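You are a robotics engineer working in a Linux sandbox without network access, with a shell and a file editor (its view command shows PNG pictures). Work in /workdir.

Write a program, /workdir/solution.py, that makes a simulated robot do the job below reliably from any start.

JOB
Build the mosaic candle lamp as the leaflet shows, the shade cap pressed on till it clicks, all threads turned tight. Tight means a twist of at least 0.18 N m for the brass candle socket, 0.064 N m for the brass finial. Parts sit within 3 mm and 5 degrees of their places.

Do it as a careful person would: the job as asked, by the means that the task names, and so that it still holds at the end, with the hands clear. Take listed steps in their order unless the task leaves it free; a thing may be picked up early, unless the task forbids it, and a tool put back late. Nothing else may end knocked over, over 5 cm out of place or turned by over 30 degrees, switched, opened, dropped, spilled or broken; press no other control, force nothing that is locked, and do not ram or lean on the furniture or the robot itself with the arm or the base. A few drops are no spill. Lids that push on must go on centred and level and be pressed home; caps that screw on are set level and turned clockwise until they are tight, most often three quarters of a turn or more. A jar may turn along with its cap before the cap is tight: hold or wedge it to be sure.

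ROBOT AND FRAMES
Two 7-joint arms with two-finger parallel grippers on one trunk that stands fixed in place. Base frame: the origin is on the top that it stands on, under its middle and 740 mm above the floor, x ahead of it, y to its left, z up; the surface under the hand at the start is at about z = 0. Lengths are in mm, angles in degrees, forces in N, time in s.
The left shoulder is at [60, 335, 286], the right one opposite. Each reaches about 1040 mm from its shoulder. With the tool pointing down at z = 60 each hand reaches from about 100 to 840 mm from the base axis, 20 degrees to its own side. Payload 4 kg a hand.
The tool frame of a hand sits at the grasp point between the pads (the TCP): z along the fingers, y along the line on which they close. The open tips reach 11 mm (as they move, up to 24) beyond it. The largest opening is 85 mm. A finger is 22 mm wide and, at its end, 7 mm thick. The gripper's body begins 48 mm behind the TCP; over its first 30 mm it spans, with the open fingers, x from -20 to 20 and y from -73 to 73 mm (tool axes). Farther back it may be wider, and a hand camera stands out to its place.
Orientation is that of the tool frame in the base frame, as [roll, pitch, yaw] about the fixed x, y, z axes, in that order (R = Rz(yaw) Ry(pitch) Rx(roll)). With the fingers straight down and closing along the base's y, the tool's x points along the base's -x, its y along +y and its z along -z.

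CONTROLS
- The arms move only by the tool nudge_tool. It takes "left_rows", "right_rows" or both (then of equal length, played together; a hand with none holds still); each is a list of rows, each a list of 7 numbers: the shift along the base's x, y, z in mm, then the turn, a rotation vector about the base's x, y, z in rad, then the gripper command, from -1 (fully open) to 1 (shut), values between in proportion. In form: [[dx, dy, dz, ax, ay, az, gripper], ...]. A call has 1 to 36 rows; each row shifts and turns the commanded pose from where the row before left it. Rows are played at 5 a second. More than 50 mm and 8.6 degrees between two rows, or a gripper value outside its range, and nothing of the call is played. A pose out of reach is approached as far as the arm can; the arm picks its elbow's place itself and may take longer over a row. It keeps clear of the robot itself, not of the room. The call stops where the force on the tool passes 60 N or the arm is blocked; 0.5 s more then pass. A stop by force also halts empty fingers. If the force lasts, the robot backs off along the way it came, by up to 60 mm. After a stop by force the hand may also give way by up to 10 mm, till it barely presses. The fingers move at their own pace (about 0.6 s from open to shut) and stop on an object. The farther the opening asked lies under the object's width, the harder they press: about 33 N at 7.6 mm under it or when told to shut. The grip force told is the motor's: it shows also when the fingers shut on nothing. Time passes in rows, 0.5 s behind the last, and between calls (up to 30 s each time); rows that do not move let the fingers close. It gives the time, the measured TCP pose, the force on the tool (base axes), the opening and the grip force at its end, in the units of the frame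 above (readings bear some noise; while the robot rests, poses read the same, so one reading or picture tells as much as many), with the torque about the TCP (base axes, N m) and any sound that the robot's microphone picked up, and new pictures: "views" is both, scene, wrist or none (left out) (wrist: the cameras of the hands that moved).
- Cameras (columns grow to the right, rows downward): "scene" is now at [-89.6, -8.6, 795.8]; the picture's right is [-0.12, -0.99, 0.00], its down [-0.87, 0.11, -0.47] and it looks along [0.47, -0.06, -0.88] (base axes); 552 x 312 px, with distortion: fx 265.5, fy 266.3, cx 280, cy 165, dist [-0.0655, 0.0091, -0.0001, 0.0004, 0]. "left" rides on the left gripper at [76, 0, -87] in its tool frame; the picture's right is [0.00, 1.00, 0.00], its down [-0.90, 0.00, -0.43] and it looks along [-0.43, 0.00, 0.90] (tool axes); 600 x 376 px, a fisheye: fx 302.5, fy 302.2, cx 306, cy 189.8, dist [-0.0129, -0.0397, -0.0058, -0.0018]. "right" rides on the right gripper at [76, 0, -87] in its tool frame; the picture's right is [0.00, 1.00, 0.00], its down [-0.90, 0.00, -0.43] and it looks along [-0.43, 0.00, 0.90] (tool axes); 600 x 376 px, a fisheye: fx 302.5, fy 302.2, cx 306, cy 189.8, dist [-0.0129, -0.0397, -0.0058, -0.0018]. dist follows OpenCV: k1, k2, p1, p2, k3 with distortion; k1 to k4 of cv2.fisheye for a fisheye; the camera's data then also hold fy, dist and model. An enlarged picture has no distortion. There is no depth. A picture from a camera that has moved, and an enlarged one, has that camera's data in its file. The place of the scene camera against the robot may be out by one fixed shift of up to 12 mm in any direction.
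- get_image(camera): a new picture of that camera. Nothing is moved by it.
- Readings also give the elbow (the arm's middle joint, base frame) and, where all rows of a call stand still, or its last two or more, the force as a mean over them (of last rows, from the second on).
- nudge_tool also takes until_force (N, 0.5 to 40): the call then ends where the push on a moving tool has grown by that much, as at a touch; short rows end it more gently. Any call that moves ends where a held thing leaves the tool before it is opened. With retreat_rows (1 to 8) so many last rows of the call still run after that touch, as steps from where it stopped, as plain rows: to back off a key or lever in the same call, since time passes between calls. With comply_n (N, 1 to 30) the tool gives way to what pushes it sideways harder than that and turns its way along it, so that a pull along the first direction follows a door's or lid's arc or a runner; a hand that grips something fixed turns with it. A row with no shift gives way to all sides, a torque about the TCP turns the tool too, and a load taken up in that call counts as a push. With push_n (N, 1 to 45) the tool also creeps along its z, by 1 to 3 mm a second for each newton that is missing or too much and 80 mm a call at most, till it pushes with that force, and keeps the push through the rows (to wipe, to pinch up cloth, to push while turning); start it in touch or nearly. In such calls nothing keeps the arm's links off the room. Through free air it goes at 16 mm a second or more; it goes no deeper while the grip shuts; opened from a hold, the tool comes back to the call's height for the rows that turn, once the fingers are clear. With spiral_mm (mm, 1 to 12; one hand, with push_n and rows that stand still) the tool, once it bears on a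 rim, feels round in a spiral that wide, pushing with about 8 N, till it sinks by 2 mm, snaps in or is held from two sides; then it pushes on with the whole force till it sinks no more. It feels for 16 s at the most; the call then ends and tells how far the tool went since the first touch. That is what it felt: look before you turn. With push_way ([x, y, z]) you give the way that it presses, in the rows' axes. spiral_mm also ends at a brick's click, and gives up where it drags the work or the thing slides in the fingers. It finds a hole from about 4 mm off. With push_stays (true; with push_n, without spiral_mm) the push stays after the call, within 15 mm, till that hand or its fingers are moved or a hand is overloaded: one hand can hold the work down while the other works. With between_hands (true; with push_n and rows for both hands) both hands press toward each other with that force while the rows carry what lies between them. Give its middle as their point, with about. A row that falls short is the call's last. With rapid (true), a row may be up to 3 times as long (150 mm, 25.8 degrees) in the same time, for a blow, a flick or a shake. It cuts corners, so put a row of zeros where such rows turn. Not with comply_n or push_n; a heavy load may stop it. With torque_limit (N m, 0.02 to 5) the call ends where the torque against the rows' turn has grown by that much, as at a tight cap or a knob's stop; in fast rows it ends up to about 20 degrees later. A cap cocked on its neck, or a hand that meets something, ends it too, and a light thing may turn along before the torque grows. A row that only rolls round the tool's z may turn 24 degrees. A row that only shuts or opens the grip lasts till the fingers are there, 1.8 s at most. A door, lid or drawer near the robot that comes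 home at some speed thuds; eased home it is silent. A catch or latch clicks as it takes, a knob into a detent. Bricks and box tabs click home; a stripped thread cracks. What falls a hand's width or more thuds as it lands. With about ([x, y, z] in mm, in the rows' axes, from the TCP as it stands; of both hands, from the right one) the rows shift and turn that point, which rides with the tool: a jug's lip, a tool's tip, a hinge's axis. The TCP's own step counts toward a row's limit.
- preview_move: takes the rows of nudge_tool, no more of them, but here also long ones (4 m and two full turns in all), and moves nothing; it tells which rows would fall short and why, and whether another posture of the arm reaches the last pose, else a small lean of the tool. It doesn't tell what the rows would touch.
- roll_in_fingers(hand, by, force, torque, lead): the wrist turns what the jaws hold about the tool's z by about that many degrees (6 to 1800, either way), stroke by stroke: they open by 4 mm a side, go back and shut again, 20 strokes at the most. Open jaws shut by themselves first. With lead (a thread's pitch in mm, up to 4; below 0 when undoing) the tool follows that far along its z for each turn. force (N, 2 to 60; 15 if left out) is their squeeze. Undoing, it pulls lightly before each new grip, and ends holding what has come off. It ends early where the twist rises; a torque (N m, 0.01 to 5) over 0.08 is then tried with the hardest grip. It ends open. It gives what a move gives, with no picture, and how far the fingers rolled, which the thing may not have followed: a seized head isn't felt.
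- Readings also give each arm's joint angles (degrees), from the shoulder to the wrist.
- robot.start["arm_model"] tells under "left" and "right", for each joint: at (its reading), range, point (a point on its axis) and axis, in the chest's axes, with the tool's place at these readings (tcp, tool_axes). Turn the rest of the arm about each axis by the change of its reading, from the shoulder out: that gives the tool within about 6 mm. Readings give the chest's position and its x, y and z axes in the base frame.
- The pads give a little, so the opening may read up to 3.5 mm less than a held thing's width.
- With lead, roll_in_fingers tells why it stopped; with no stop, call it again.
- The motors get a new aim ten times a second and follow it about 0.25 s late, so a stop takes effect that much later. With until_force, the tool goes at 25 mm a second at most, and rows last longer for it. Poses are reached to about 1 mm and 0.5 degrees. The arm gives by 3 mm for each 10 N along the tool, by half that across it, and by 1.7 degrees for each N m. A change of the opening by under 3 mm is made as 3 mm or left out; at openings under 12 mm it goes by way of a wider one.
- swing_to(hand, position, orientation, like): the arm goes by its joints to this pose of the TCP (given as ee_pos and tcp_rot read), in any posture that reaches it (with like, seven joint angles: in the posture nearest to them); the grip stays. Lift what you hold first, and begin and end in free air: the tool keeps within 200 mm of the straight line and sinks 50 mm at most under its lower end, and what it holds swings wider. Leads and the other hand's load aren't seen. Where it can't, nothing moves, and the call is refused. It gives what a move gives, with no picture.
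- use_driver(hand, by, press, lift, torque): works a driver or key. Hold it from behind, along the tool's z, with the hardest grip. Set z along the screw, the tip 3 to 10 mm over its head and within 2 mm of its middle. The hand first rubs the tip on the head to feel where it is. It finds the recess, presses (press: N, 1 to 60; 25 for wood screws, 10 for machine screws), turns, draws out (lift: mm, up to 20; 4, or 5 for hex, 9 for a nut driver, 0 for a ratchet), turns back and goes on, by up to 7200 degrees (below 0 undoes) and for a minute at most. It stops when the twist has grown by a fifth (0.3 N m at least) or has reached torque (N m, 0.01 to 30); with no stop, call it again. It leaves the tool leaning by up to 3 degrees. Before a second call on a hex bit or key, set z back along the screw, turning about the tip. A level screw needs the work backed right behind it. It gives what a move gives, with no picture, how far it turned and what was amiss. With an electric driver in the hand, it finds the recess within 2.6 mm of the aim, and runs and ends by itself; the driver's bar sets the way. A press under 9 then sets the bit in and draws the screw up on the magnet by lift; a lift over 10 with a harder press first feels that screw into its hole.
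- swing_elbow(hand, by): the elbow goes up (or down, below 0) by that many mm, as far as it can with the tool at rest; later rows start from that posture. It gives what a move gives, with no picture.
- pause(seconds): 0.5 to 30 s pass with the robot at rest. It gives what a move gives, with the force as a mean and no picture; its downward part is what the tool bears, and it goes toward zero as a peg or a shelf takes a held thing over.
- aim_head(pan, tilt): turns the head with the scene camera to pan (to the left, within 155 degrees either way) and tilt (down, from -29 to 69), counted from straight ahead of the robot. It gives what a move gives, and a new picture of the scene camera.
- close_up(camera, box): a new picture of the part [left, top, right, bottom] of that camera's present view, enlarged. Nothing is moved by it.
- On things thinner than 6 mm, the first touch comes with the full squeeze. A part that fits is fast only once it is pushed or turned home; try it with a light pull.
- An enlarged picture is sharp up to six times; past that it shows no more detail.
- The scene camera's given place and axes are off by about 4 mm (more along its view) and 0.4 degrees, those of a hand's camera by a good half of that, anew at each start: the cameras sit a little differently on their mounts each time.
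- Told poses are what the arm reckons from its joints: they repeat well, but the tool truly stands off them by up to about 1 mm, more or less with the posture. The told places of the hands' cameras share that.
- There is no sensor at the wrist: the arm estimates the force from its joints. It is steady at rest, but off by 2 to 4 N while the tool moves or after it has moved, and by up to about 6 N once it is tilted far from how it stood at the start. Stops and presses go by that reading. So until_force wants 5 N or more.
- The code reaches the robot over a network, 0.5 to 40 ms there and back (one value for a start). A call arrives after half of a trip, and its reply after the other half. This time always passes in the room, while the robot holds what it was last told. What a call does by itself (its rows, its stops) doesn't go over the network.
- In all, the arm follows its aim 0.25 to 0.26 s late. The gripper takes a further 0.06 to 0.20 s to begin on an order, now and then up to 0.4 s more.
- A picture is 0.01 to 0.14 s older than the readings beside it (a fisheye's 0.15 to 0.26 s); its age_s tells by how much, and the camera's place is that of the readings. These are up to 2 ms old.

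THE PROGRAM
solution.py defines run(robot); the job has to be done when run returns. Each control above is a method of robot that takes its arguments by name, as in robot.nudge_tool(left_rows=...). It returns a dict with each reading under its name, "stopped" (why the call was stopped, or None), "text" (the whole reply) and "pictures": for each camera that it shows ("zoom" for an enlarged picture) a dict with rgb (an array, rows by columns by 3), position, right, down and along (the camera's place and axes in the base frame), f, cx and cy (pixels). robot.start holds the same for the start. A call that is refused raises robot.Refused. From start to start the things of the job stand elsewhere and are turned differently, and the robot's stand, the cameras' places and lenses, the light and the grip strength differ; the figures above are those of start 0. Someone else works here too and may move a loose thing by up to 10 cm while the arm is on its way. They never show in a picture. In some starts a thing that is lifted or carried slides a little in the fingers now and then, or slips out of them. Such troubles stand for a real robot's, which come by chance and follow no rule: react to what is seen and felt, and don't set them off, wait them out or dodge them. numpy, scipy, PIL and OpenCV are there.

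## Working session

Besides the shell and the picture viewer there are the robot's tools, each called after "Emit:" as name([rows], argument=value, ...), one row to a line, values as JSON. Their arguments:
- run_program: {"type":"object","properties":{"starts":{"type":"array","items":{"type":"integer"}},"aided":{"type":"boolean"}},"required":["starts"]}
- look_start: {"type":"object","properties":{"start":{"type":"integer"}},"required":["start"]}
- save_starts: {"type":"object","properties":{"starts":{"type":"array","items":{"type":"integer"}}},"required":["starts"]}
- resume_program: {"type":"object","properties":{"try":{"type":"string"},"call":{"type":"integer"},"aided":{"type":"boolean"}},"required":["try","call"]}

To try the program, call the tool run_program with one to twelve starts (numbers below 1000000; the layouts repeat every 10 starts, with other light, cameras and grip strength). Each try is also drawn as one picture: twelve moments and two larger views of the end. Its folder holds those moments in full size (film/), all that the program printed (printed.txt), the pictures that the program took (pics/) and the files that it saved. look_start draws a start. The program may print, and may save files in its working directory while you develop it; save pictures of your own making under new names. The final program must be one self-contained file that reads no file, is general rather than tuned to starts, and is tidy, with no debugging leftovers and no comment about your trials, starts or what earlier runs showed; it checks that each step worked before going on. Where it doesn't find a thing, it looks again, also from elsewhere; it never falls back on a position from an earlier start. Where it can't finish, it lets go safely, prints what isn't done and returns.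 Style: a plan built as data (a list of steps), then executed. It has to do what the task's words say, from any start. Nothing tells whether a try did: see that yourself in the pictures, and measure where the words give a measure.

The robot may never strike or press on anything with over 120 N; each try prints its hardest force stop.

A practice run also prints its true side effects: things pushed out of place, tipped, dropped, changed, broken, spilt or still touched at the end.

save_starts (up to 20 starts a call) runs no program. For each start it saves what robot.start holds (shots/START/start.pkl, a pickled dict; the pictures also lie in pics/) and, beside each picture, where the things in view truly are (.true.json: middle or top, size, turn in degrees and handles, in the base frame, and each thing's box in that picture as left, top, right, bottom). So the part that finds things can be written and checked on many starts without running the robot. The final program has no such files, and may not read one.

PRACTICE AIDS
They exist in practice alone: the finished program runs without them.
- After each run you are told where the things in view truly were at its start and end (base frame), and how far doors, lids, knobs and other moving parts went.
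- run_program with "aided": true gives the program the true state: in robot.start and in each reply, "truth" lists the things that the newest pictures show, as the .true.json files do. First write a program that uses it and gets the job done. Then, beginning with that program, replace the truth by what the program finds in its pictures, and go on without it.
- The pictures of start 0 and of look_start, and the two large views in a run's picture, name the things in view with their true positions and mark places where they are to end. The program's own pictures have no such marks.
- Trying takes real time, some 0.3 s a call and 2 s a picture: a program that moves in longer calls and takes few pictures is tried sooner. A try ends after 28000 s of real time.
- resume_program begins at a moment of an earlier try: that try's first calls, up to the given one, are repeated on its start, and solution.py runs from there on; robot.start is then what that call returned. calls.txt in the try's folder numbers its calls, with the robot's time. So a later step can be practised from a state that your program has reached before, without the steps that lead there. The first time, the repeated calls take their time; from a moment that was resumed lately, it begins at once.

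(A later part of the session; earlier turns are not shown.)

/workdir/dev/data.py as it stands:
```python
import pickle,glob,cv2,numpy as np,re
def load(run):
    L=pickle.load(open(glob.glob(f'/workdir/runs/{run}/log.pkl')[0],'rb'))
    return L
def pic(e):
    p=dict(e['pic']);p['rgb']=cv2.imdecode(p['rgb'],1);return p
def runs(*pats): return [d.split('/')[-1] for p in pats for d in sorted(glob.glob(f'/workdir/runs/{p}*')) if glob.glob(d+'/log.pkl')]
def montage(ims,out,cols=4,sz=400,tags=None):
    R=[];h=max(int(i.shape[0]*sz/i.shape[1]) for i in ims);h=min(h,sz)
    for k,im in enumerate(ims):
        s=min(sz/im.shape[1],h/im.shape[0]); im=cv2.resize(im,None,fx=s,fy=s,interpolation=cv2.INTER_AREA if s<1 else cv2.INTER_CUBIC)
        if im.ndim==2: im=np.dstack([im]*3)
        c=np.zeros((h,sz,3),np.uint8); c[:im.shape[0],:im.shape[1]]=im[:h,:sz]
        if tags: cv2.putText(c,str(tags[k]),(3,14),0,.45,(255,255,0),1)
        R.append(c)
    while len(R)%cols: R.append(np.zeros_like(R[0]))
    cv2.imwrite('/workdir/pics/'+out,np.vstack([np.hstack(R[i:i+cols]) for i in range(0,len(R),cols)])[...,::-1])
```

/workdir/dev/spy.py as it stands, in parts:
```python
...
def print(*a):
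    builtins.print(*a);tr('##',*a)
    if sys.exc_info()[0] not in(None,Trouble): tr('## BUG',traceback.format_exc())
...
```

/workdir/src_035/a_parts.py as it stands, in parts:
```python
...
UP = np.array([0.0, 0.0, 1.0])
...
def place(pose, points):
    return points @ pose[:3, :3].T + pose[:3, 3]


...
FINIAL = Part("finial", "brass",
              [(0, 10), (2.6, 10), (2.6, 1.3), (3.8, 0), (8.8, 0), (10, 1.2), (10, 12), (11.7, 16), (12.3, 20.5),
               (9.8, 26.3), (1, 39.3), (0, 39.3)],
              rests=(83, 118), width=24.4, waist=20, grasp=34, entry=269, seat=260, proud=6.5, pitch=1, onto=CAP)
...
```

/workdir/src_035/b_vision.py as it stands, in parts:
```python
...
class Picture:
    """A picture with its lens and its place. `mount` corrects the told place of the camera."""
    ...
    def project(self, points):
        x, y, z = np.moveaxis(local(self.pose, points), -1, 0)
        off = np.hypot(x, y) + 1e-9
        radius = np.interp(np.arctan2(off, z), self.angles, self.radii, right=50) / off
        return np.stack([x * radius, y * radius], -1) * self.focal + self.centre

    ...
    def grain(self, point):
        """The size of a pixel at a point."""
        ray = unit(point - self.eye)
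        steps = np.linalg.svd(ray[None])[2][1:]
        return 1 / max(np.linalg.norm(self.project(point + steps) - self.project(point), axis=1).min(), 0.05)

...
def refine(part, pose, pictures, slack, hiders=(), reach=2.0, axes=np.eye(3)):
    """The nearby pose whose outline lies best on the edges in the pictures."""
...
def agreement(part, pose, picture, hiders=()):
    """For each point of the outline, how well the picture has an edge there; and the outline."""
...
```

```bash
cd /workdir && cat dev/t.sh; grep -n "sight_load" runs/036_start2003/trace.txt | head -5; cat dev/tries.py; ls dev; cat src/c_arm.py | sed -n 1,230p
```

```text
#!/bin/bash
# t.sh run pattern n [skip]
grep -A$3 -m1 "$2" /workdir/runs/$1/trace.txt | grep -v "close_up\|get_image" | tail -n +${4:-1} | sed -E 's/F \[[^]]*\] Tz \S+//; s/ +/ /g' | cut -c1-165
60:  #45 pic21 close_up sight_load<lower_onto_lamp<put_on
62:   > sight_load [441.2 -74.9 146.7] hold [-1.   0.4 23.6] err [-0.8 -2.   0.2] tilt 0.2/0
66:  #49 pic22 close_up sight_load<lower_onto_lamp<put_on
68:   > sight_load [441.3 -74.  127.8] hold [-0.9  0.1 23.5] err [-0.7 -1.   0.3] tilt 0.2/0
99:  #72 pic30 close_up sight_load<lower_onto_lamp<put_on
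import re,glob,collections,numpy as np,sys
D=collections.defaultdict(list)
for f in sorted(sum([glob.glob(f'/workdir/runs/{r}_*/trace.txt') for r in sys.argv[1:]],[])):
    k=0;name=None;H=[]
    for l in open(f):
        if 'grip<close_on' in l or '=== STEP' in l:
            if k: 
                D[name].append(k//2)
                if k>2: print(f.split('/')[3],name,k//2,H)
            k=0;H=[]
        m=re.match(r'   > fit_near (.*) mark',l)
        if m: nm=m.group(1)
        m=re.match(r'   > sight_load \[(.*?)\] .* err \[(.*)\]',l)
        if m:
            k+=1;name=nm
            if k%2==0: z=float(m.group(1).split()[2]);H.append((z,round(z-float(m.group(2).split()[2]),1)))
for k in D: print(k,collections.Counter(D[k]))
_cat.py
ba.py
ba2.py
ba3.py
bench.py
bend.py
cal.py
data.py
drop.py
e1.py
e10.py
e11.py
e12.py
e2.py
e3.py
e4.py
e5.py
e6.py
e7.py
e8.py
e9.py
ed.py
elb.py
held.py
held2.py
held3.py
leaf.py
leaf2.py
leaf3.py
leaf4.py
leaf5.py
leaf6.py
leaf7.py
leaf8.py
leafall.py
lib.py
marks.py
mc.py
mont.py
mounts.pkl
moves.py
neck.py
o1
o2
onl.py
onl2.py
onl3.py
place.py
reach.py
rec.py
rec2.py
rect.py
rect2.py
rep.py
res.py
slide.py
slide2.py
slips.py
spy.py
t.sh
tries.py
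truth_job.py
v1.py
ver.py
xlib.py


# ------------------------------------------------------------------ the arms

FULL_OPENING = 85.0
UPPER_ARM, FOREARM, WRIST = 421, 314, 310      # the last is the way from the wrist to the TCP
CAMERA = np.array([76.0, 0.0, -87.0])          # in the tool frame


class Trouble(Exception):
    """A step did not go as it should."""


def finger_reach(opening):
    """How far the fingertips stand out beyond the TCP."""
    return np.interp(opening, [0, 26, 50, 70, 85], [24, 23.3, 20.5, 16, 11])


def gripper_spheres(opening):
    """Spheres (x, y, z, radius) in the tool frame that cover the gripper, its camera and the wrist."""
    tip, pad, knuckle = finger_reach(opening), opening / 2 + 4, 46 + 0.15 * opening
    finger = [(7, pad, tip - 4, 4), (7, pad + 1, tip - 18, 5), (6, pad + 5, tip - 34, 8), (6, pad + 13, tip - 52, 12),
              (6, knuckle, -52, 14), (6, knuckle, -82, 14), (0, 20, -68, 20)]
    body = [(0, 0, -120, 38), (0, 0, -160, 38), (0, 0, -205, 38), (0, 0, -260, 50), (0, 0, -320, 50),
            (-40, 0, -105, 22), (81, 0, -101, 25), (54, 22, -155, 27), (54, -22, -155, 27)]
    return np.array([(i * x, j * y, z, r) for x, y, z, r in finger for i in (-1, 1) for j in (-1, 1)] + body)


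def rows_along(poses, opening):
    return [np.r_[b[:3, 3] - a[:3, 3], rotvec(b[:3, :3] @ a[:3, :3].T), 1 - 2 * opening / FULL_OPENING].tolist()
            for a, b in zip(poses, poses[1:])]


class Link:
    """The robot, with its latest readings."""

    def __init__(self, robot):
        self.robot, self.readings = robot, dict(robot.start)
        self.settled = True

    def call(self, control, **arguments):
        try:
            reply = getattr(self.robot, control)(**arguments)
        except self.robot.Refused as refusal:
            raise Trouble(f"{control} was refused: {refusal}") from None
        self.readings.update(reply)
        self.settled = control not in ("nudge_tool", "swing_to")
        return reply

    def settle(self):
        if not self.settled:
            self.call("pause", seconds=0.5)


class Hand:
    """One arm with its gripper."""

    def __init__(self, link, side):
        self.link, self.side = link, side
        self.sign = 1 if side == "left" else -1
        self.shoulder = np.array([60.0, 335.0 * self.sign, 286.0])
        self.aim, self.opening = self.pose, FULL_OPENING      # what the motors were last told
        self.load, self.hold = None, np.eye(4)                # the part it carries, and its pose in the tool frame
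        self.held_width, self.heard = 0.0, ""

    def reading(self, name):
        return np.array(self.link.readings[f"{self.side}_{name}"], float)

    @property
    def pose(self):
        rotation = Rotation.from_euler("xyz", self.reading("tcp_rot"), degrees=True)
        return frame(self.reading("ee_pos"), rotation.as_matrix())

    @property
    def width(self):
        return float(self.reading("gripper_width"))

    @property
    def load_pose(self):
        return self.pose @ self.hold

    @property
    def lost_load(self):
        return self.load is not None and self.width < self.held_width - 8

    @property
    def wound_up(self):
        return abs(self.reading("joint angles")[2]) > 40

    def is_at(self, pose, mm, degrees):
        here = self.pose
        return (np.linalg.norm(here[:3, 3] - pose[:3, 3]) < mm
                and np.linalg.norm(rotvec(here[:3, :3] @ pose[:3, :3].T)) < np.radians(degrees))

    def easy_heading(self, position):
        """The heading that puts the last joint in the middle of its range."""
        x, y = position[:2] - self.shoulder[:2]
        return np.degrees(np.arctan2(y, x)) + 165 * self.sign

    def heading(self, pose):
        """The heading of a tool pose, counted the way that the last joint can turn."""
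        middle = self.easy_heading(pose[:3, 3])
        return middle + (np.degrees(np.arctan2(-pose[0, 1], pose[1, 1])) - middle + 180) % 360 - 180

    def roll_of(self, pose):
        return self.heading(pose) - self.easy_heading(pose[:3, 3])

    def forearm(self, pose):
        """The wrist, and the elbow at its highest."""
        wrist = pose[:3, 3] - WRIST * pose[:3, 2]
        span, way = np.linalg.norm(wrist - self.shoulder), unit(wrist - self.shoulder)
        along = min((UPPER_ARM ** 2 - FOREARM ** 2 + span ** 2) / (2 * span), UPPER_ARM)
        return wrist, self.shoulder + along * way + np.sqrt(UPPER_ARM ** 2 - along ** 2) * unit(UP - way[2] * way)

    def reaches(self, pose):
        """Whether the arm gets there without stretching out, folding up or flipping its wrist."""
        wrist, elbow = self.forearm(pose)
        ahead, aside = unit(wrist - elbow), unit(np.cross(UP, wrist - self.shoulder))
        ahead, aside, under = np.array([ahead, aside, np.cross(aside, ahead)]) @ pose[:3, 2]
        return 250 < np.linalg.norm(wrist - self.shoulder) < 722 and ahead > -0.4 and under > 0.13 - 0.4 * abs(aside)

    def spheres(self, poses, opening):
        """Spheres that cover the hand and its load at each pose, and the arm where that is low."""
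        own = gripper_spheres(opening)
        if self.load:
            own = np.vstack([own, moved_spheres(self.hold, self.load.spheres)])
        arm = np.vstack([[*np.linspace(wrist, elbow, 6), *np.linspace(elbow, self.shoulder, 11)[1:8]]
                         for wrist, elbow in map(self.forearm, poses)])
        arm = arm[arm[:, 2] < 345]
        return np.vstack([*(moved_spheres(pose, own) for pose in poses), np.c_[arm, np.full(len(arm), 50)]])

    def path(self, stations, pace):
        """Poses along straight lines through the stations, at most `pace` mm and 8 degrees apart."""
        poses = [stations[0]]
        for start, end in zip(stations, stations[1:]):
            turn = self.heading(end) - self.heading(start)
            bend = rotvec(spin(UP, -turn) @ end[:3, :3] @ start[:3, :3].T)
            shift = end[:3, 3] - start[:3, 3]
            count = int(max(np.linalg.norm(shift) / pace, np.hypot(turn, np.degrees(np.linalg.norm(bend))) / 8) + 0.99)
            poses += [frame(start[:3, 3] + t * shift, spin(UP, t * turn) @ cv2.Rodrigues(t * bend)[0] @ start[:3, :3])
                      for t in np.linspace(0, 1, count + 1)[1:]]
        return poses

    def could_pass(self, stations):
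        """Asks the robot whether the arm can go through the stations."""
        poses = self.path([self.aim, *stations], 60)
        poses = [poses[round(index)] for index in np.linspace(0, len(poses) - 1, min(len(poses), 37))]
        try:
            reply = self.link.call("preview_move", **{f"{self.side}_rows": rows_along(poses, self.opening)})
        except Trouble:
            return False
        return "every row is in reach" in reply["text"]

    def follow(self, poses, leaning=False, **options):
        """Plays one row for each pose, at the present opening. Returns why it was stopped, or None.

        A leaning hand lets the elbow sag, so it goes a few rows at a time, and the elbow is lifted in between.
        """
        batch = 7 if leaning else 36
        for first in range(0, len(poses), batch):
            chain = [self.aim, *poses[first:first + batch]]
            reply = self.link.call("nudge_tool", **{f"{self.side}_rows": rows_along(chain, self.opening)}, **options)
            self.heard += str(reply.get("heard") or "")
            stopped = reply["stopped"] or (None if self.is_at(chain[-1], 15, 4) else "it fell short")
            self.aim = self.pose if stopped else chain[-1]
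            if self.lost_load:
                raise Trouble(f"the {self.load.name} slipped out of the fingers")
            if stopped:
                return stopped
            sag = self.forearm(self.pose)[1][2] - self.reading("elbow")[2]
            if leaning and sag > 20 and self.reading("elbow")[2] < 520:
                self.link.call("swing_elbow", hand=self.side, by=float(sag))
        return None

    def move(self, *stations, pace=40.0, **options):
        """Goes along straight lines through the stations. Returns why it was stopped, or None."""
        return self.follow(self.path([self.aim, *stations], pace)[1:] + [stations[-1]], **options)

    def go(self, *stations, pace=40.0, leaning=False):
        """A move through free air, which has to arrive."""
        stopped = self.move(*stations, pace=pace, leaning=leaning)
        self.aim = self.pose
        if not stopped and not self.is_at(stations[-1], 4, 1.5):
            stopped = self.move(stations[-1], pace=pace)
        if stopped or not self.is_at(stations[-1], 6, 4):
            raise Trouble(f"the {self.side} hand did not arrive: {stopped or 'it fell short'}")

    def approach(self, goal, pace):
        """Feels its way to the goal; a touch counts when a slow second try confirms it. Returns whether it arrived."""
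        while self.move(goal, pace=pace, until_force=7):
            start = self.pose[:3, 3]
            way, left = unit(goal[:3, 3] - start), np.linalg.norm(goal[:3, 3] - start)
            if left < 1.2:
                break
            touched = self.move(shifted(goal, -way * max(left - 5, 0)), pace=1, until_force=7)
            if touched and (self.pose[:3, 3] - start) @ way < 2.5:
                return False
        return True

    def screw(self, degrees, pitch, torque):
        """Turns what lies between the fingers clockwise, and lets go. Returns whether it withstood the torque."""
        reply = self.link.call("roll_in_fingers", hand=self.side, by=float(degrees), torque=torque, lead=pitch)
        self.aim, self.opening, self.load = self.pose, self.width, None
        self.unwind()
        return "torque asked for" in (reply["stopped"] or "")

    def unwind(self):
        """Turns the hand back on the spot if its last joint is near the end of its range."""
        wound = self.reading("joint angles")[6]
        if abs(wound) > 100:
            centre, axis = self.aim[:3, 3], self.aim[:3, 2]
            self.follow([turned(self.aim, spin(axis, angle), centre) for angle in np.linspace(0, wound, 13)[1:]])

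    def grip(self, opening):
        self.opening = float(np.clip(opening, 0, FULL_OPENING))
        self.follow([self.aim])

    def close_on(self, part, width, tolerance=3.5):
        self.grip(0)
        self.held_width = self.width
        if abs(self.width - width) > tolerance:
            raise Trouble(f"the {self.side} hand shut to {self.width:.0f} mm, not on the {part.name}")

    def swing(self, position, heading, lean, like):
        self.link.call("swing_to", hand=self.side, position=[float(v) for v in position],
                       orientation=[180.0, float(lean), float(heading % 360 - 180)], like=like)
        self.aim = self.pose
        if not self.is_at(tool_pose(position, heading, lean), 10, 5):
            raise Trouble(f"the {self.side} arm did not swing round")
```

```bash
cd /workdir && python - <<'E'
import re,glob,collections
import numpy as np
D=collections.defaultdict(list)
for f in sorted(glob.glob('runs/029_*/trace.txt')+glob.glob('runs/03[0-6]_*/trace.txt')):
    nm=None
    for l in open(f):
        m=re.match(r'   > fit_near (.*) mark',l)
        if m: nm=m.group(1)
        m=re.match(r'   > sight_load \[(.*?)\] .* err \[(.*)\]',l)
        if m: D[(nm,f[5:8]>'030')].append((f[5:].split('/')[0],float(m.group(2).split()[2])))
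for k in sorted(D):
    v=np.array([x[1] for x in D[k]])
    print(k,len(v),'mean %.1f sd %.1f min %.1f max %.1f'%(v.mean(),v.std(),v.min(),v.max()))
for k in (('finial',False),('finial',True)):
    by=collections.defaultdict(list)
    for a,b in D[k]: by[a].append(b)
    for a in by: print(a,by[a])
E
cat dev/slips.py | head -40; cat dev/held3.py | head -60
```

```text
('baluster', False) 48 mean -0.4 sd 0.9 min -1.9 max 1.4
('baluster', True) 10 mean 0.7 sd 0.3 min 0.2 max 1.1
('blue bead', False) 36 mean 0.3 sd 0.9 min -2.1 max 2.5
('blue bead', True) 10 mean -0.1 sd 0.4 min -0.6 max 0.8
('candle', False) 36 mean 2.1 sd 0.7 min -0.3 max 3.1
('candle', True) 10 mean 2.6 sd 0.7 min 1.9 max 4.5
('candle socket', False) 36 mean 0.0 sd 0.3 min -0.6 max 0.5
('candle socket', True) 10 mean 0.6 sd 0.2 min 0.0 max 0.9
('dome', False) 40 mean -0.1 sd 0.3 min -0.7 max 0.5
('dome', True) 10 mean 0.5 sd 0.2 min 0.2 max 1.0
('finial', False) 56 mean 2.2 sd 2.1 min -1.1 max 6.0
('finial', True) 22 mean 1.4 sd 1.5 min -1.2 max 3.0
('red bead', False) 36 mean 0.4 sd 0.6 min -1.4 max 1.7
('red bead', True) 10 mean 0.6 sd 0.5 min 0.0 max 1.8
('shade', False) 34 mean -0.1 sd 0.3 min -0.7 max 0.4
('shade', True) 10 mean -0.1 sd 0.5 min -0.8 max 0.7
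('shade cap', False) 34 mean 0.2 sd 0.2 min -0.2 max 0.6
('shade cap', True) 10 mean 0.5 sd 0.5 min -0.4 max 1.0
('shade ring', False) 36 mean -0.1 sd 0.3 min -0.7 max 0.6
('shade ring', True) 10 mean 0.5 sd 0.2 min 0.1 max 0.9
029_start1032 [-0.5, -0.2]
029_start1033 [0.4, 0.1]
029_start1034 [0.4, 1.1]
029_start1035 [1.5, 0.8]
029_start1038 [1.0, 1.2]
029_start1039 [-0.5, -1.1]
030_start1030 [3.2, 1.4]
030_start1031 [1.7, 2.3, 2.5, 3.6, 4.2, 4.2, 4.6, 5.4, 5.5, 5.2, 5.2, 5.2, 1.0, 0.8]
030_start1036 [1.6, 1.7]
030_start1037 [-0.5, -0.4]
030_start1040 [-0.2, -0.1]
030_start1041 [0.4, 0.7]
030_start1042 [0.2, -0.2]
030_start1043 [0.1, 0.9]
030_start1044 [2.2, 3.0, 3.5, 3.9, 4.5, 4.3, 3.8, 5.8, 6.0, 5.6, 5.4, 5.9, -0.1, 1.6]
030_start1045 [1.6, 0.8]
033_start1053 [-1.2, -0.9]
033_start1055 [-0.1, -0.3]
033_start1058 [-0.3, 0.0]
034_start1052 [0.8, 0.6]
036_start2003 [3.0, 2.3, 2.3, 2.9, 2.6, 2.7, 2.5, 2.8, 2.9, 2.6, 2.7, 2.8, 0.1, 0.1]
import glob,re,numpy as np,sys
for f in sorted(glob.glob('../runs/0*/trace.txt')):
    L=open(f).read().split('\n')
    for i,l in enumerate(L):
        if l.startswith('## While') and ('slipped' in l or 'shifted too' in l) and not any('## DROP' in x for x in L[max(i-4,0):i]):
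            print(f.split('/')[2],l[18:])
            for x in [x for x in L[max(i-12,0):i] if x.startswith('  #') and ' r ' in x][-4:]: print('     ',re.sub(r'F \[.*?\] Tz \S+|q \[.*?\]','',x)[:130])
            nm=[x for x in L[i:i+60] if x.startswith('CHANGE')][:1];print('     ',nm)
from lib import *
M=pickle.load(open('mounts.pkl','rb'))
np.set_printoptions(suppress=True,linewidth=170,precision=2)
ims=[];D=[]
for r in runs('018','019','020'):
    L=load(r);tb=table_of(L)
    e=[e for e in L if e['tag']=='calz1'][0];T=tpose(e,FOOT);off=(refine(FOOT,T,[Picture(pic(e),M[r],tb)],UPRIGHT,reach=3)-T)[:3,3]
    for e in L:
        k=e['tag'].split(':')
        if k[-1]!='shade': continue
        if k[0] in('gripz','hoverz'):
            p=BY[k[1]];P=Picture(pic(e),M[r],tb);u=refine(p,shifted(tpose(e,p),off),[P],UPRIGHT)
            if k[0]=='gripz': D.append((P,u))
            if len(ims)<4:
                c=P.project(place(u,UP*112));s=int(36/P.grain(place(u,UP*112)));x,y=c.astype(int)
                im=np.clip(P.rgb*1.3,0,255).astype(np.uint8)[y-s:y+s,x-s:x+s];k=750/(2*s);im=cv2.resize(im,(750,750),interpolation=cv2.INTER_CUBIC)
                a,ed=agreement(p,u,P)
                for uv,q in zip(P.project(ed.points),a): cv2.circle(im,tuple(np.rint((uv+.5-[x-s,y-s])*k-.5).astype(int)),2,(0,255,0) if q>.5 else (255,0,255),-1)
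                ims.append(im)
montage(ims,'m.png',2,750)
```

```bash
cd /workdir && sed -n 1,400p dev/spy.py | cut -c1-260; ls runs/036_start2003 runs/036_start2003/pics | head -30
```

```text
# ================= dev wrapper
import pickle,time,builtins,sys,traceback,os
LOGF=open('trace.txt','w')
def tr(*a): builtins.print(*a,file=LOGF,flush=True)
def print(*a):
    builtins.print(*a);tr('##',*a)
    if sys.exc_info()[0] not in(None,Trouble): tr('## BUG',traceback.format_exc())
np.set_printoptions(suppress=True,precision=1,linewidth=200)
NAMES={'brass lamp foot':FOOT,'brass dome':DOME,'blue bead':BLUE,'brass baluster':BALUSTER,'red bead':RED,'brass shade ring':RING,'brass candle socket':SOCKET,'short lamp candle':CANDLE,'mosaic lamp shade':SHADE,'brass shade cap':CAP,'brass finial':FINIAL}
BYN={p.name:p for p in PARTS}
TM={};T={};LOG=[];G={'n':0}
class Spy:
    def __init__(s,robot):
        s.robot=robot;s.start=dict(robot.start);s.Refused=robot.Refused;s.take(s.start)
    def take(s,r):
        for t in r.get('truth') or []:
            if 'tilt' not in t: continue
            old=T.get(t['name']);T[t['name']]=t
            if old and (np.abs(np.subtract(old['centre'],t['centre'])).max()>1.5 or abs(old['tilt']-t['tilt'])>2): tr('CHANGE',t['name'],old['centre'],'->',t['centre'],'tilt',t['tilt'])
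    def __getattr__(s,n):
        f=getattr(s.robot,n)
        def g(**k):
            who='<'.join(fr.name for fr in traceback.extract_stack()[::-1][2:9] if fr.name not in('w','follow','move','go','carry_out','call','settle','zoom','zoom_on','run','<module>','<listcomp>','<genexpr>','_run_code'))[:60]
            G['n']+=1;t0=time.time()
            try: r=f(**k)
            except s.Refused as e: tr('REFUSED',n,e);raise
            e=TM.setdefault(n,[0,0]);e[0]+=1;e[1]=round(e[1]+time.time()-t0,1)
            if n in('get_image','close_up'):
                s.take(r);p=r['pictures']['zoom' if n=='close_up' else k['camera']];q=dict(p);q['rgb']=cv2.imencode('.png',p['rgb'])[1];b=G['b']
                LOG.append(dict(tag=who,n=G['n'],pic=q,tool=b.hand.pose,width=b.hand.width,truth=dict(T),mount=b.eyes.mount,table=b.eyes.table,step=G.get('step'),hold=b.hand.hold,load=b.hand.load and b.hand.load.name,poses={p.name:v for p,v in b.world.poses.it
                tr('  #%d pic%d'%(G['n'],len(LOG)-1),n,who)
            elif n=='preview_move': tr('  #%d preview'%G['n'],r['text'][:200])
            elif n!='pause':
                h='left' if 'left_rows' in k or k.get('hand')=='left' else 'right'
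                tr('  #%d'%G['n'],r['time_s'],h[0],len(k.get(h+'_rows',[])),r[h+'_ee_pos'],np.round(r[h+'_tcp_rot']).astype(int).tolist(),'F',r[h+'_force'],'Tz',r[h+'_ft_torque'][2],'w',r[h+'_gripper_width'],int(r[h+'_grip_force']),'q',np.round(r[h+'_joint ang
            return r
        return g
def err(part,pose):
    t=[T.get(n) for n,p in NAMES.items() if p is part][0]
    if t is None or pose is None: return ''
    return 'err %s tilt %.1f/%d'%(place(pose,UP*part.height/2)-np.r_[t['centre'][:2],np.mean(t['foot_top_z'])],tilt_of(pose),t['tilt'])
def watch(name,show,owner=None):
    f=getattr(owner,name) if owner else globals()[name]
    def w(*a,**k):
        t0=time.process_time();r=f(*a,**k);e=TM.setdefault('cpu '+name,[0,0]);e[0]+=1;e[1]=round(e[1]+time.process_time()-t0,2)
        if show and not (name=='fit_near' and any(fr.name=='fit_on_foot' for fr in traceback.extract_stack())): tr('   >',name,show(r,*a,**k))
        return r
    setattr(owner,name,w) if owner else globals().__setitem__(name,w)
watch('fit_near',lambda r,part,*a,**k:'%s mark %.2f %s %s'%(part.name,r[0],r[1][:3,3],err(part,r[1])))
watch('recognise',lambda r,parts,pics,point,fallen:'%s of %d at %s: %s %.2f %s %s'%('fallen' if fallen else 'upright',len(parts),point[:2],r[1].name,r[0],r[2][:3,3],err(r[1],r[2])))
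watch('calibrate',lambda r,*a:'%s %s %s'%(r[0][:3,3],np.degrees(rotvec(r[0][:3,:3]))*10,err(FOOT,r[1])))
watch('sight_load',lambda r,s:'%s hold %s %s'%(r[:3,3],s.hand.hold[:3,3],err(s.hand.load,r)),Eyes)
watch('inspect',lambda r,s,part:'%s %.1f'%(part.name,r),Builder)
watch('fit_on_foot',lambda r,part,*a:'BEST %s mark %.2f %s %s'%(part.name,r[0],r[1][:3,3],err(part,r[1])))
watch('still_there',lambda r,s,p:r,Eyes)
watch('route',None,Planner);watch('viewpoint',None,Planner)
watch('find_leaflet',lambda r,*a:'%s %s'%(None if r is None else place(r,np.array([-96.5,0,0])),T.get('leaflet',{}).get('centre')))
def dump(b):
    w=b.world;nm=lambda d:{p.name:v for p,v in d.items()}
    return dict(poses=nm(w.poses),marks=nm(w.marks),last=nm(w.last_seen),lamp=[p.name for p in w.lamp],leaflet=w.leaflet,bare=w.bare.copy(),mount=b.eyes.mount,table=b.eyes.table,heard=b.hand.heard,opening=b.hand.opening,lens=G['lens'],lens_tool=b.eyes.lens_too
def restore(b,d):
    w=b.world;nm=lambda d:{BYN[p]:v for p,v in d.items()}
    w.poses,w.marks,w.last_seen,w.lamp,w.leaflet,w.bare=nm(d['poses']),nm(d['marks']),nm(d['last']),[BYN[p] for p in d['lamp']],d['leaflet'],d['bare']
    b.eyes.mount,b.eyes.table,b.hand.heard,b.hand.opening,b.eyes.lens_tool=d['mount'],d['table'],d['heard'],d['opening'],d['lens_tool'];T.update(d['T'])
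_init,_carry,_run=Builder.__init__,Builder.carry_out,run
STATES={}
def init(b,robot):
    d=None
    if RESUME:
        d=pickle.load(open('/workdir/runs/%s/states.pkl'%RESUME[0],'rb'))[RESUME[1]];robot.start['pictures']={'right':d['lens'],'scene':d['lens']};G['n']=d['n']
    G['lens']=robot.start['pictures']['right'];_init(b,robot);G['b']=b
    if d:
        restore(b,d);t=T['leaflet'];R=spin(UP,t['yaw']-90);b.world.leaflet=frame(np.r_[t['centre'][:2],0]+R[:,0]*96.5,R)
def carry(b,step):
    G['step']=step.words;STATES[step.words]=dump(b);tr('=== STEP',step.words,'after call',G['n'])
    r=_carry(b,step);t=[T.get(n) for n,p in NAMES.items() if p is step.details.get('part')]
    if t and t[0]: tr('=== TRUE',t[0]['name'],t[0]['centre'],t[0]['foot_top_z'],'tilt',t[0]['tilt'],'yaw',t[0]['yaw'],'foot',T['brass lamp foot']['centre'],T['brass lamp foot']['yaw'])
    return r
Builder.__init__,Builder.carry_out=init,carry
RESUME=None
def run(robot):
    if RESUME: del PLAN[:[s.words for s in PLAN].index(RESUME[1])]
    try: _run(Spy(robot))
    except Exception: tr(traceback.format_exc());builtins.print(traceback.format_exc()[-600:])
    finally: tr(TM,'cpu',time.process_time());pickle.dump(LOG,open('log.pkl','wb'));pickle.dump(STATES,open('states.pkl','wb'))
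runs/036_start2003:
calls.txt
film
film.png
log.pkl
pics
printed.txt
solution.py
states.pkl
trace.txt

runs/036_start2003/pics:
000_left.json
000_left.png
000_right.json
000_right.png
000_scene.json
000_scene.png
008_right.json
008_right.png
009_zoom.json
009_zoom.png
010_zoom.json
010_zoom.png
011_zoom.json
011_zoom.png
012_zoom.json
012_zoom.png
013_zoom.json
013_zoom.png
```

```bash
cd /workdir/dev && cat lib.py | head -40; cat > fin.py <<'E'
from lib import *
import sys
np.set_printoptions(suppress=True,linewidth=170,precision=2)
L=pickle.load(open('../runs/036_start2003/log.pkl','rb'))
es=[e for e in L if e['load']=='finial' and 'sight_load' in e['tag']]
ims=[]
for e in (es[0],es[-2]):
    P=Picture(pic(e),e['mount'],e['table'])
    for hz in (33.3,30.8):
        h=e['hold'].copy();h[2,3]=hz;h[0,3]=-0.4
        u=e['tool']@h
        u=refine(FINIAL,u,[P],np.array([.45,1.5,1e-3,.002,.012,1e-6]),reach=1.2,axes=e['tool'][:3,:3])
        c=P.project(place(u,UP*22));s=int(24/P.grain(place(u,UP*22)));x,y=c.astype(int)
        im=np.clip(P.rgb*1.2,0,255).astype(np.uint8)[max(y-s,0):y+s,max(x-s,0):x+s];k=600/(2*s);im=cv2.resize(im,None,fx=k,fy=k,interpolation=cv2.INTER_CUBIC)
        a,ed=agreement(FINIAL,u,P)
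        print(hz,a.mean(),(np.linalg.inv(e['tool'])@u)[:3,3],im.shape)
        for uv,q in zip(P.project(ed.points),a): cv2.circle(im,tuple(np.rint((uv+.5-[max(x-s,0),max(y-s,0)])*k-.5).astype(int)),2,(0,255,0) if q>.5 else (255,0,255),-1)
        ims.append(cv2.resize(im,(600,600)))
montage(ims,'m.png',2,600)
E
python fin.py
```

```text
import sys,types
def build(*files):
    m=types.ModuleType('sol');sys.modules['sol']=m
    exec(compile(''.join(open('/workdir/src/'+f).read() for f in files),'/workdir/dev/_cat.py','exec'),m.__dict__)
    open('/workdir/dev/_cat.py','w').write(''.join(open('/workdir/src/'+f).read() for f in files))
    return m
import glob,os
build(*sorted(os.path.basename(f) for f in glob.glob('/workdir/src/?_*.py')))
from sol import *
from data import *
NAMES={'brass lamp foot':FOOT,'brass dome':DOME,'blue bead':BLUE,'brass baluster':BALUSTER,'red bead':RED,'brass shade ring':RING,'brass candle socket':SOCKET,'short lamp candle':CANDLE,'mosaic lamp shade':SHADE,'brass shade cap':CAP,'brass finial':FINIAL}
BY={p.name:p for p in PARTS};TN={p:n for n,p in NAMES.items()}
def tpose(e,p):
    t=e['truth'][TN[p]];return frame([*t['centre'][:2],t['foot_top_z'][0]])
def draw(P,part,pose,hiders=(),im=None,size=None):
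    if im is None: im=np.clip(P.rgb*1.25,0,255).astype(np.uint8).copy()
    a,e=agreement(part,pose,P,hiders)
    for uv,q,o in zip(P.project(e.points),a,e.outer):
        cv2.circle(im,tuple(np.rint(uv*8).astype(int)),16 if o else 11,(0,255,0) if q>.5 else (255,0,255),-1,shift=3)
    return im
def table_of(L,cam='right'): return Picture(pic([e for e in L if e['tag']=='survey1'][0])).table
33.3 0.5898519852773894 [-1.7 -0.  33.3] (600, 600, 3)
30.8 0.5935467661919798 [-0.53  0.1  30.8 ] (600, 600, 3)
33.3 0.5820607496453413 [-0.35 -0.04 33.3 ] (600, 600, 3)
30.8 0.5903694306130275 [ 0.93 -0.02 30.8 ] (600, 600, 3)
```

View /workdir/dev/m.png

```text
The path /workdir/dev/m.png does not exist. Please provide a valid path.
```

```bash
cd /workdir/dev && grep -n "def montage" -A8 data.py
```

```text
8:def montage(ims,out,cols=4,sz=400,tags=None):
9-    R=[];h=max(int(i.shape[0]*sz/i.shape[1]) for i in ims);h=min(h,sz)
10-    for k,im in enumerate(ims):
11-        s=min(sz/im.shape[1],h/im.shape[0]); im=cv2.resize(im,None,fx=s,fy=s,interpolation=cv2.INTER_AREA if s<1 else cv2.INTER_CUBIC)
12-        if im.ndim==2: im=np.dstack([im]*3)
13-        c=np.zeros((h,sz,3),np.uint8); c[:im.shape[0],:im.shape[1]]=im[:h,:sz]
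14-        if tags: cv2.putText(c,str(tags[k]),(3,14),0,.45,(255,255,0),1)
15-        R.append(c)
16-    while len(R)%cols: R.append(np.zeros_like(R[0]))
```

```bash
cd /workdir/dev && sed -n 16,22p data.py; ls -lat /workdir/dev /workdir/pics /workdir/dev/o1 /tmp/*.png 2>/dev/null | head -20; find /workdir /tmp -name m.png -mmin -10
```

```text
    while len(R)%cols: R.append(np.zeros_like(R[0]))
    cv2.imwrite('/workdir/pics/'+out,np.vstack([np.hstack(R[i:i+cols]) for i in range(0,len(R),cols)])[...,::-1])
-rw-r--r-- 1 agent agent 1148 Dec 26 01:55 /workdir/dev/o1

/workdir/dev:
total 364
-rw-r--r--  1 agent agent 80629 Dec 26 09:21 _cat.py
-rw-r--r--  1 agent agent  1089 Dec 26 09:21 fin.py
drwxr-xr-x  2 agent agent  4096 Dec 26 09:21 .
drwxr-xr-x 12 agent agent  4096 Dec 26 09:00 ..
-rw-r--r--  1 agent agent  1618 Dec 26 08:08 place.py
-rw-r--r--  1 agent agent  1481 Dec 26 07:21 reach.py
-rw-r--r--  1 agent agent   842 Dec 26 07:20 leafall.py
-rw-r--r--  1 agent agent   924 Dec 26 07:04 res.py
-rw-r--r--  1 agent agent  1272 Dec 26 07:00 slide2.py
-rw-r--r--  1 agent agent   740 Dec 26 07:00 tries.py
-rw-r--r--  1 agent agent   618 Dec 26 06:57 slide.py
-rw-r--r--  1 agent agent  2087 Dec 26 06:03 ver.py
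-rw-r--r--  1 agent agent   678 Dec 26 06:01 marks.py
-rwxr-xr-x  1 agent agent   195 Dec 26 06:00 t.sh
-rw-r--r--  1 agent agent  1213 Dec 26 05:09 drop.py
-rw-r--r--  1 agent agent  6591 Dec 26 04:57 spy.py
/workdir/pics/m.pngfind: ‘/tmp/bash_tool_eabb8f6a-29e4-4663-a9b4-7631cf626ea2’: Permission denied
```

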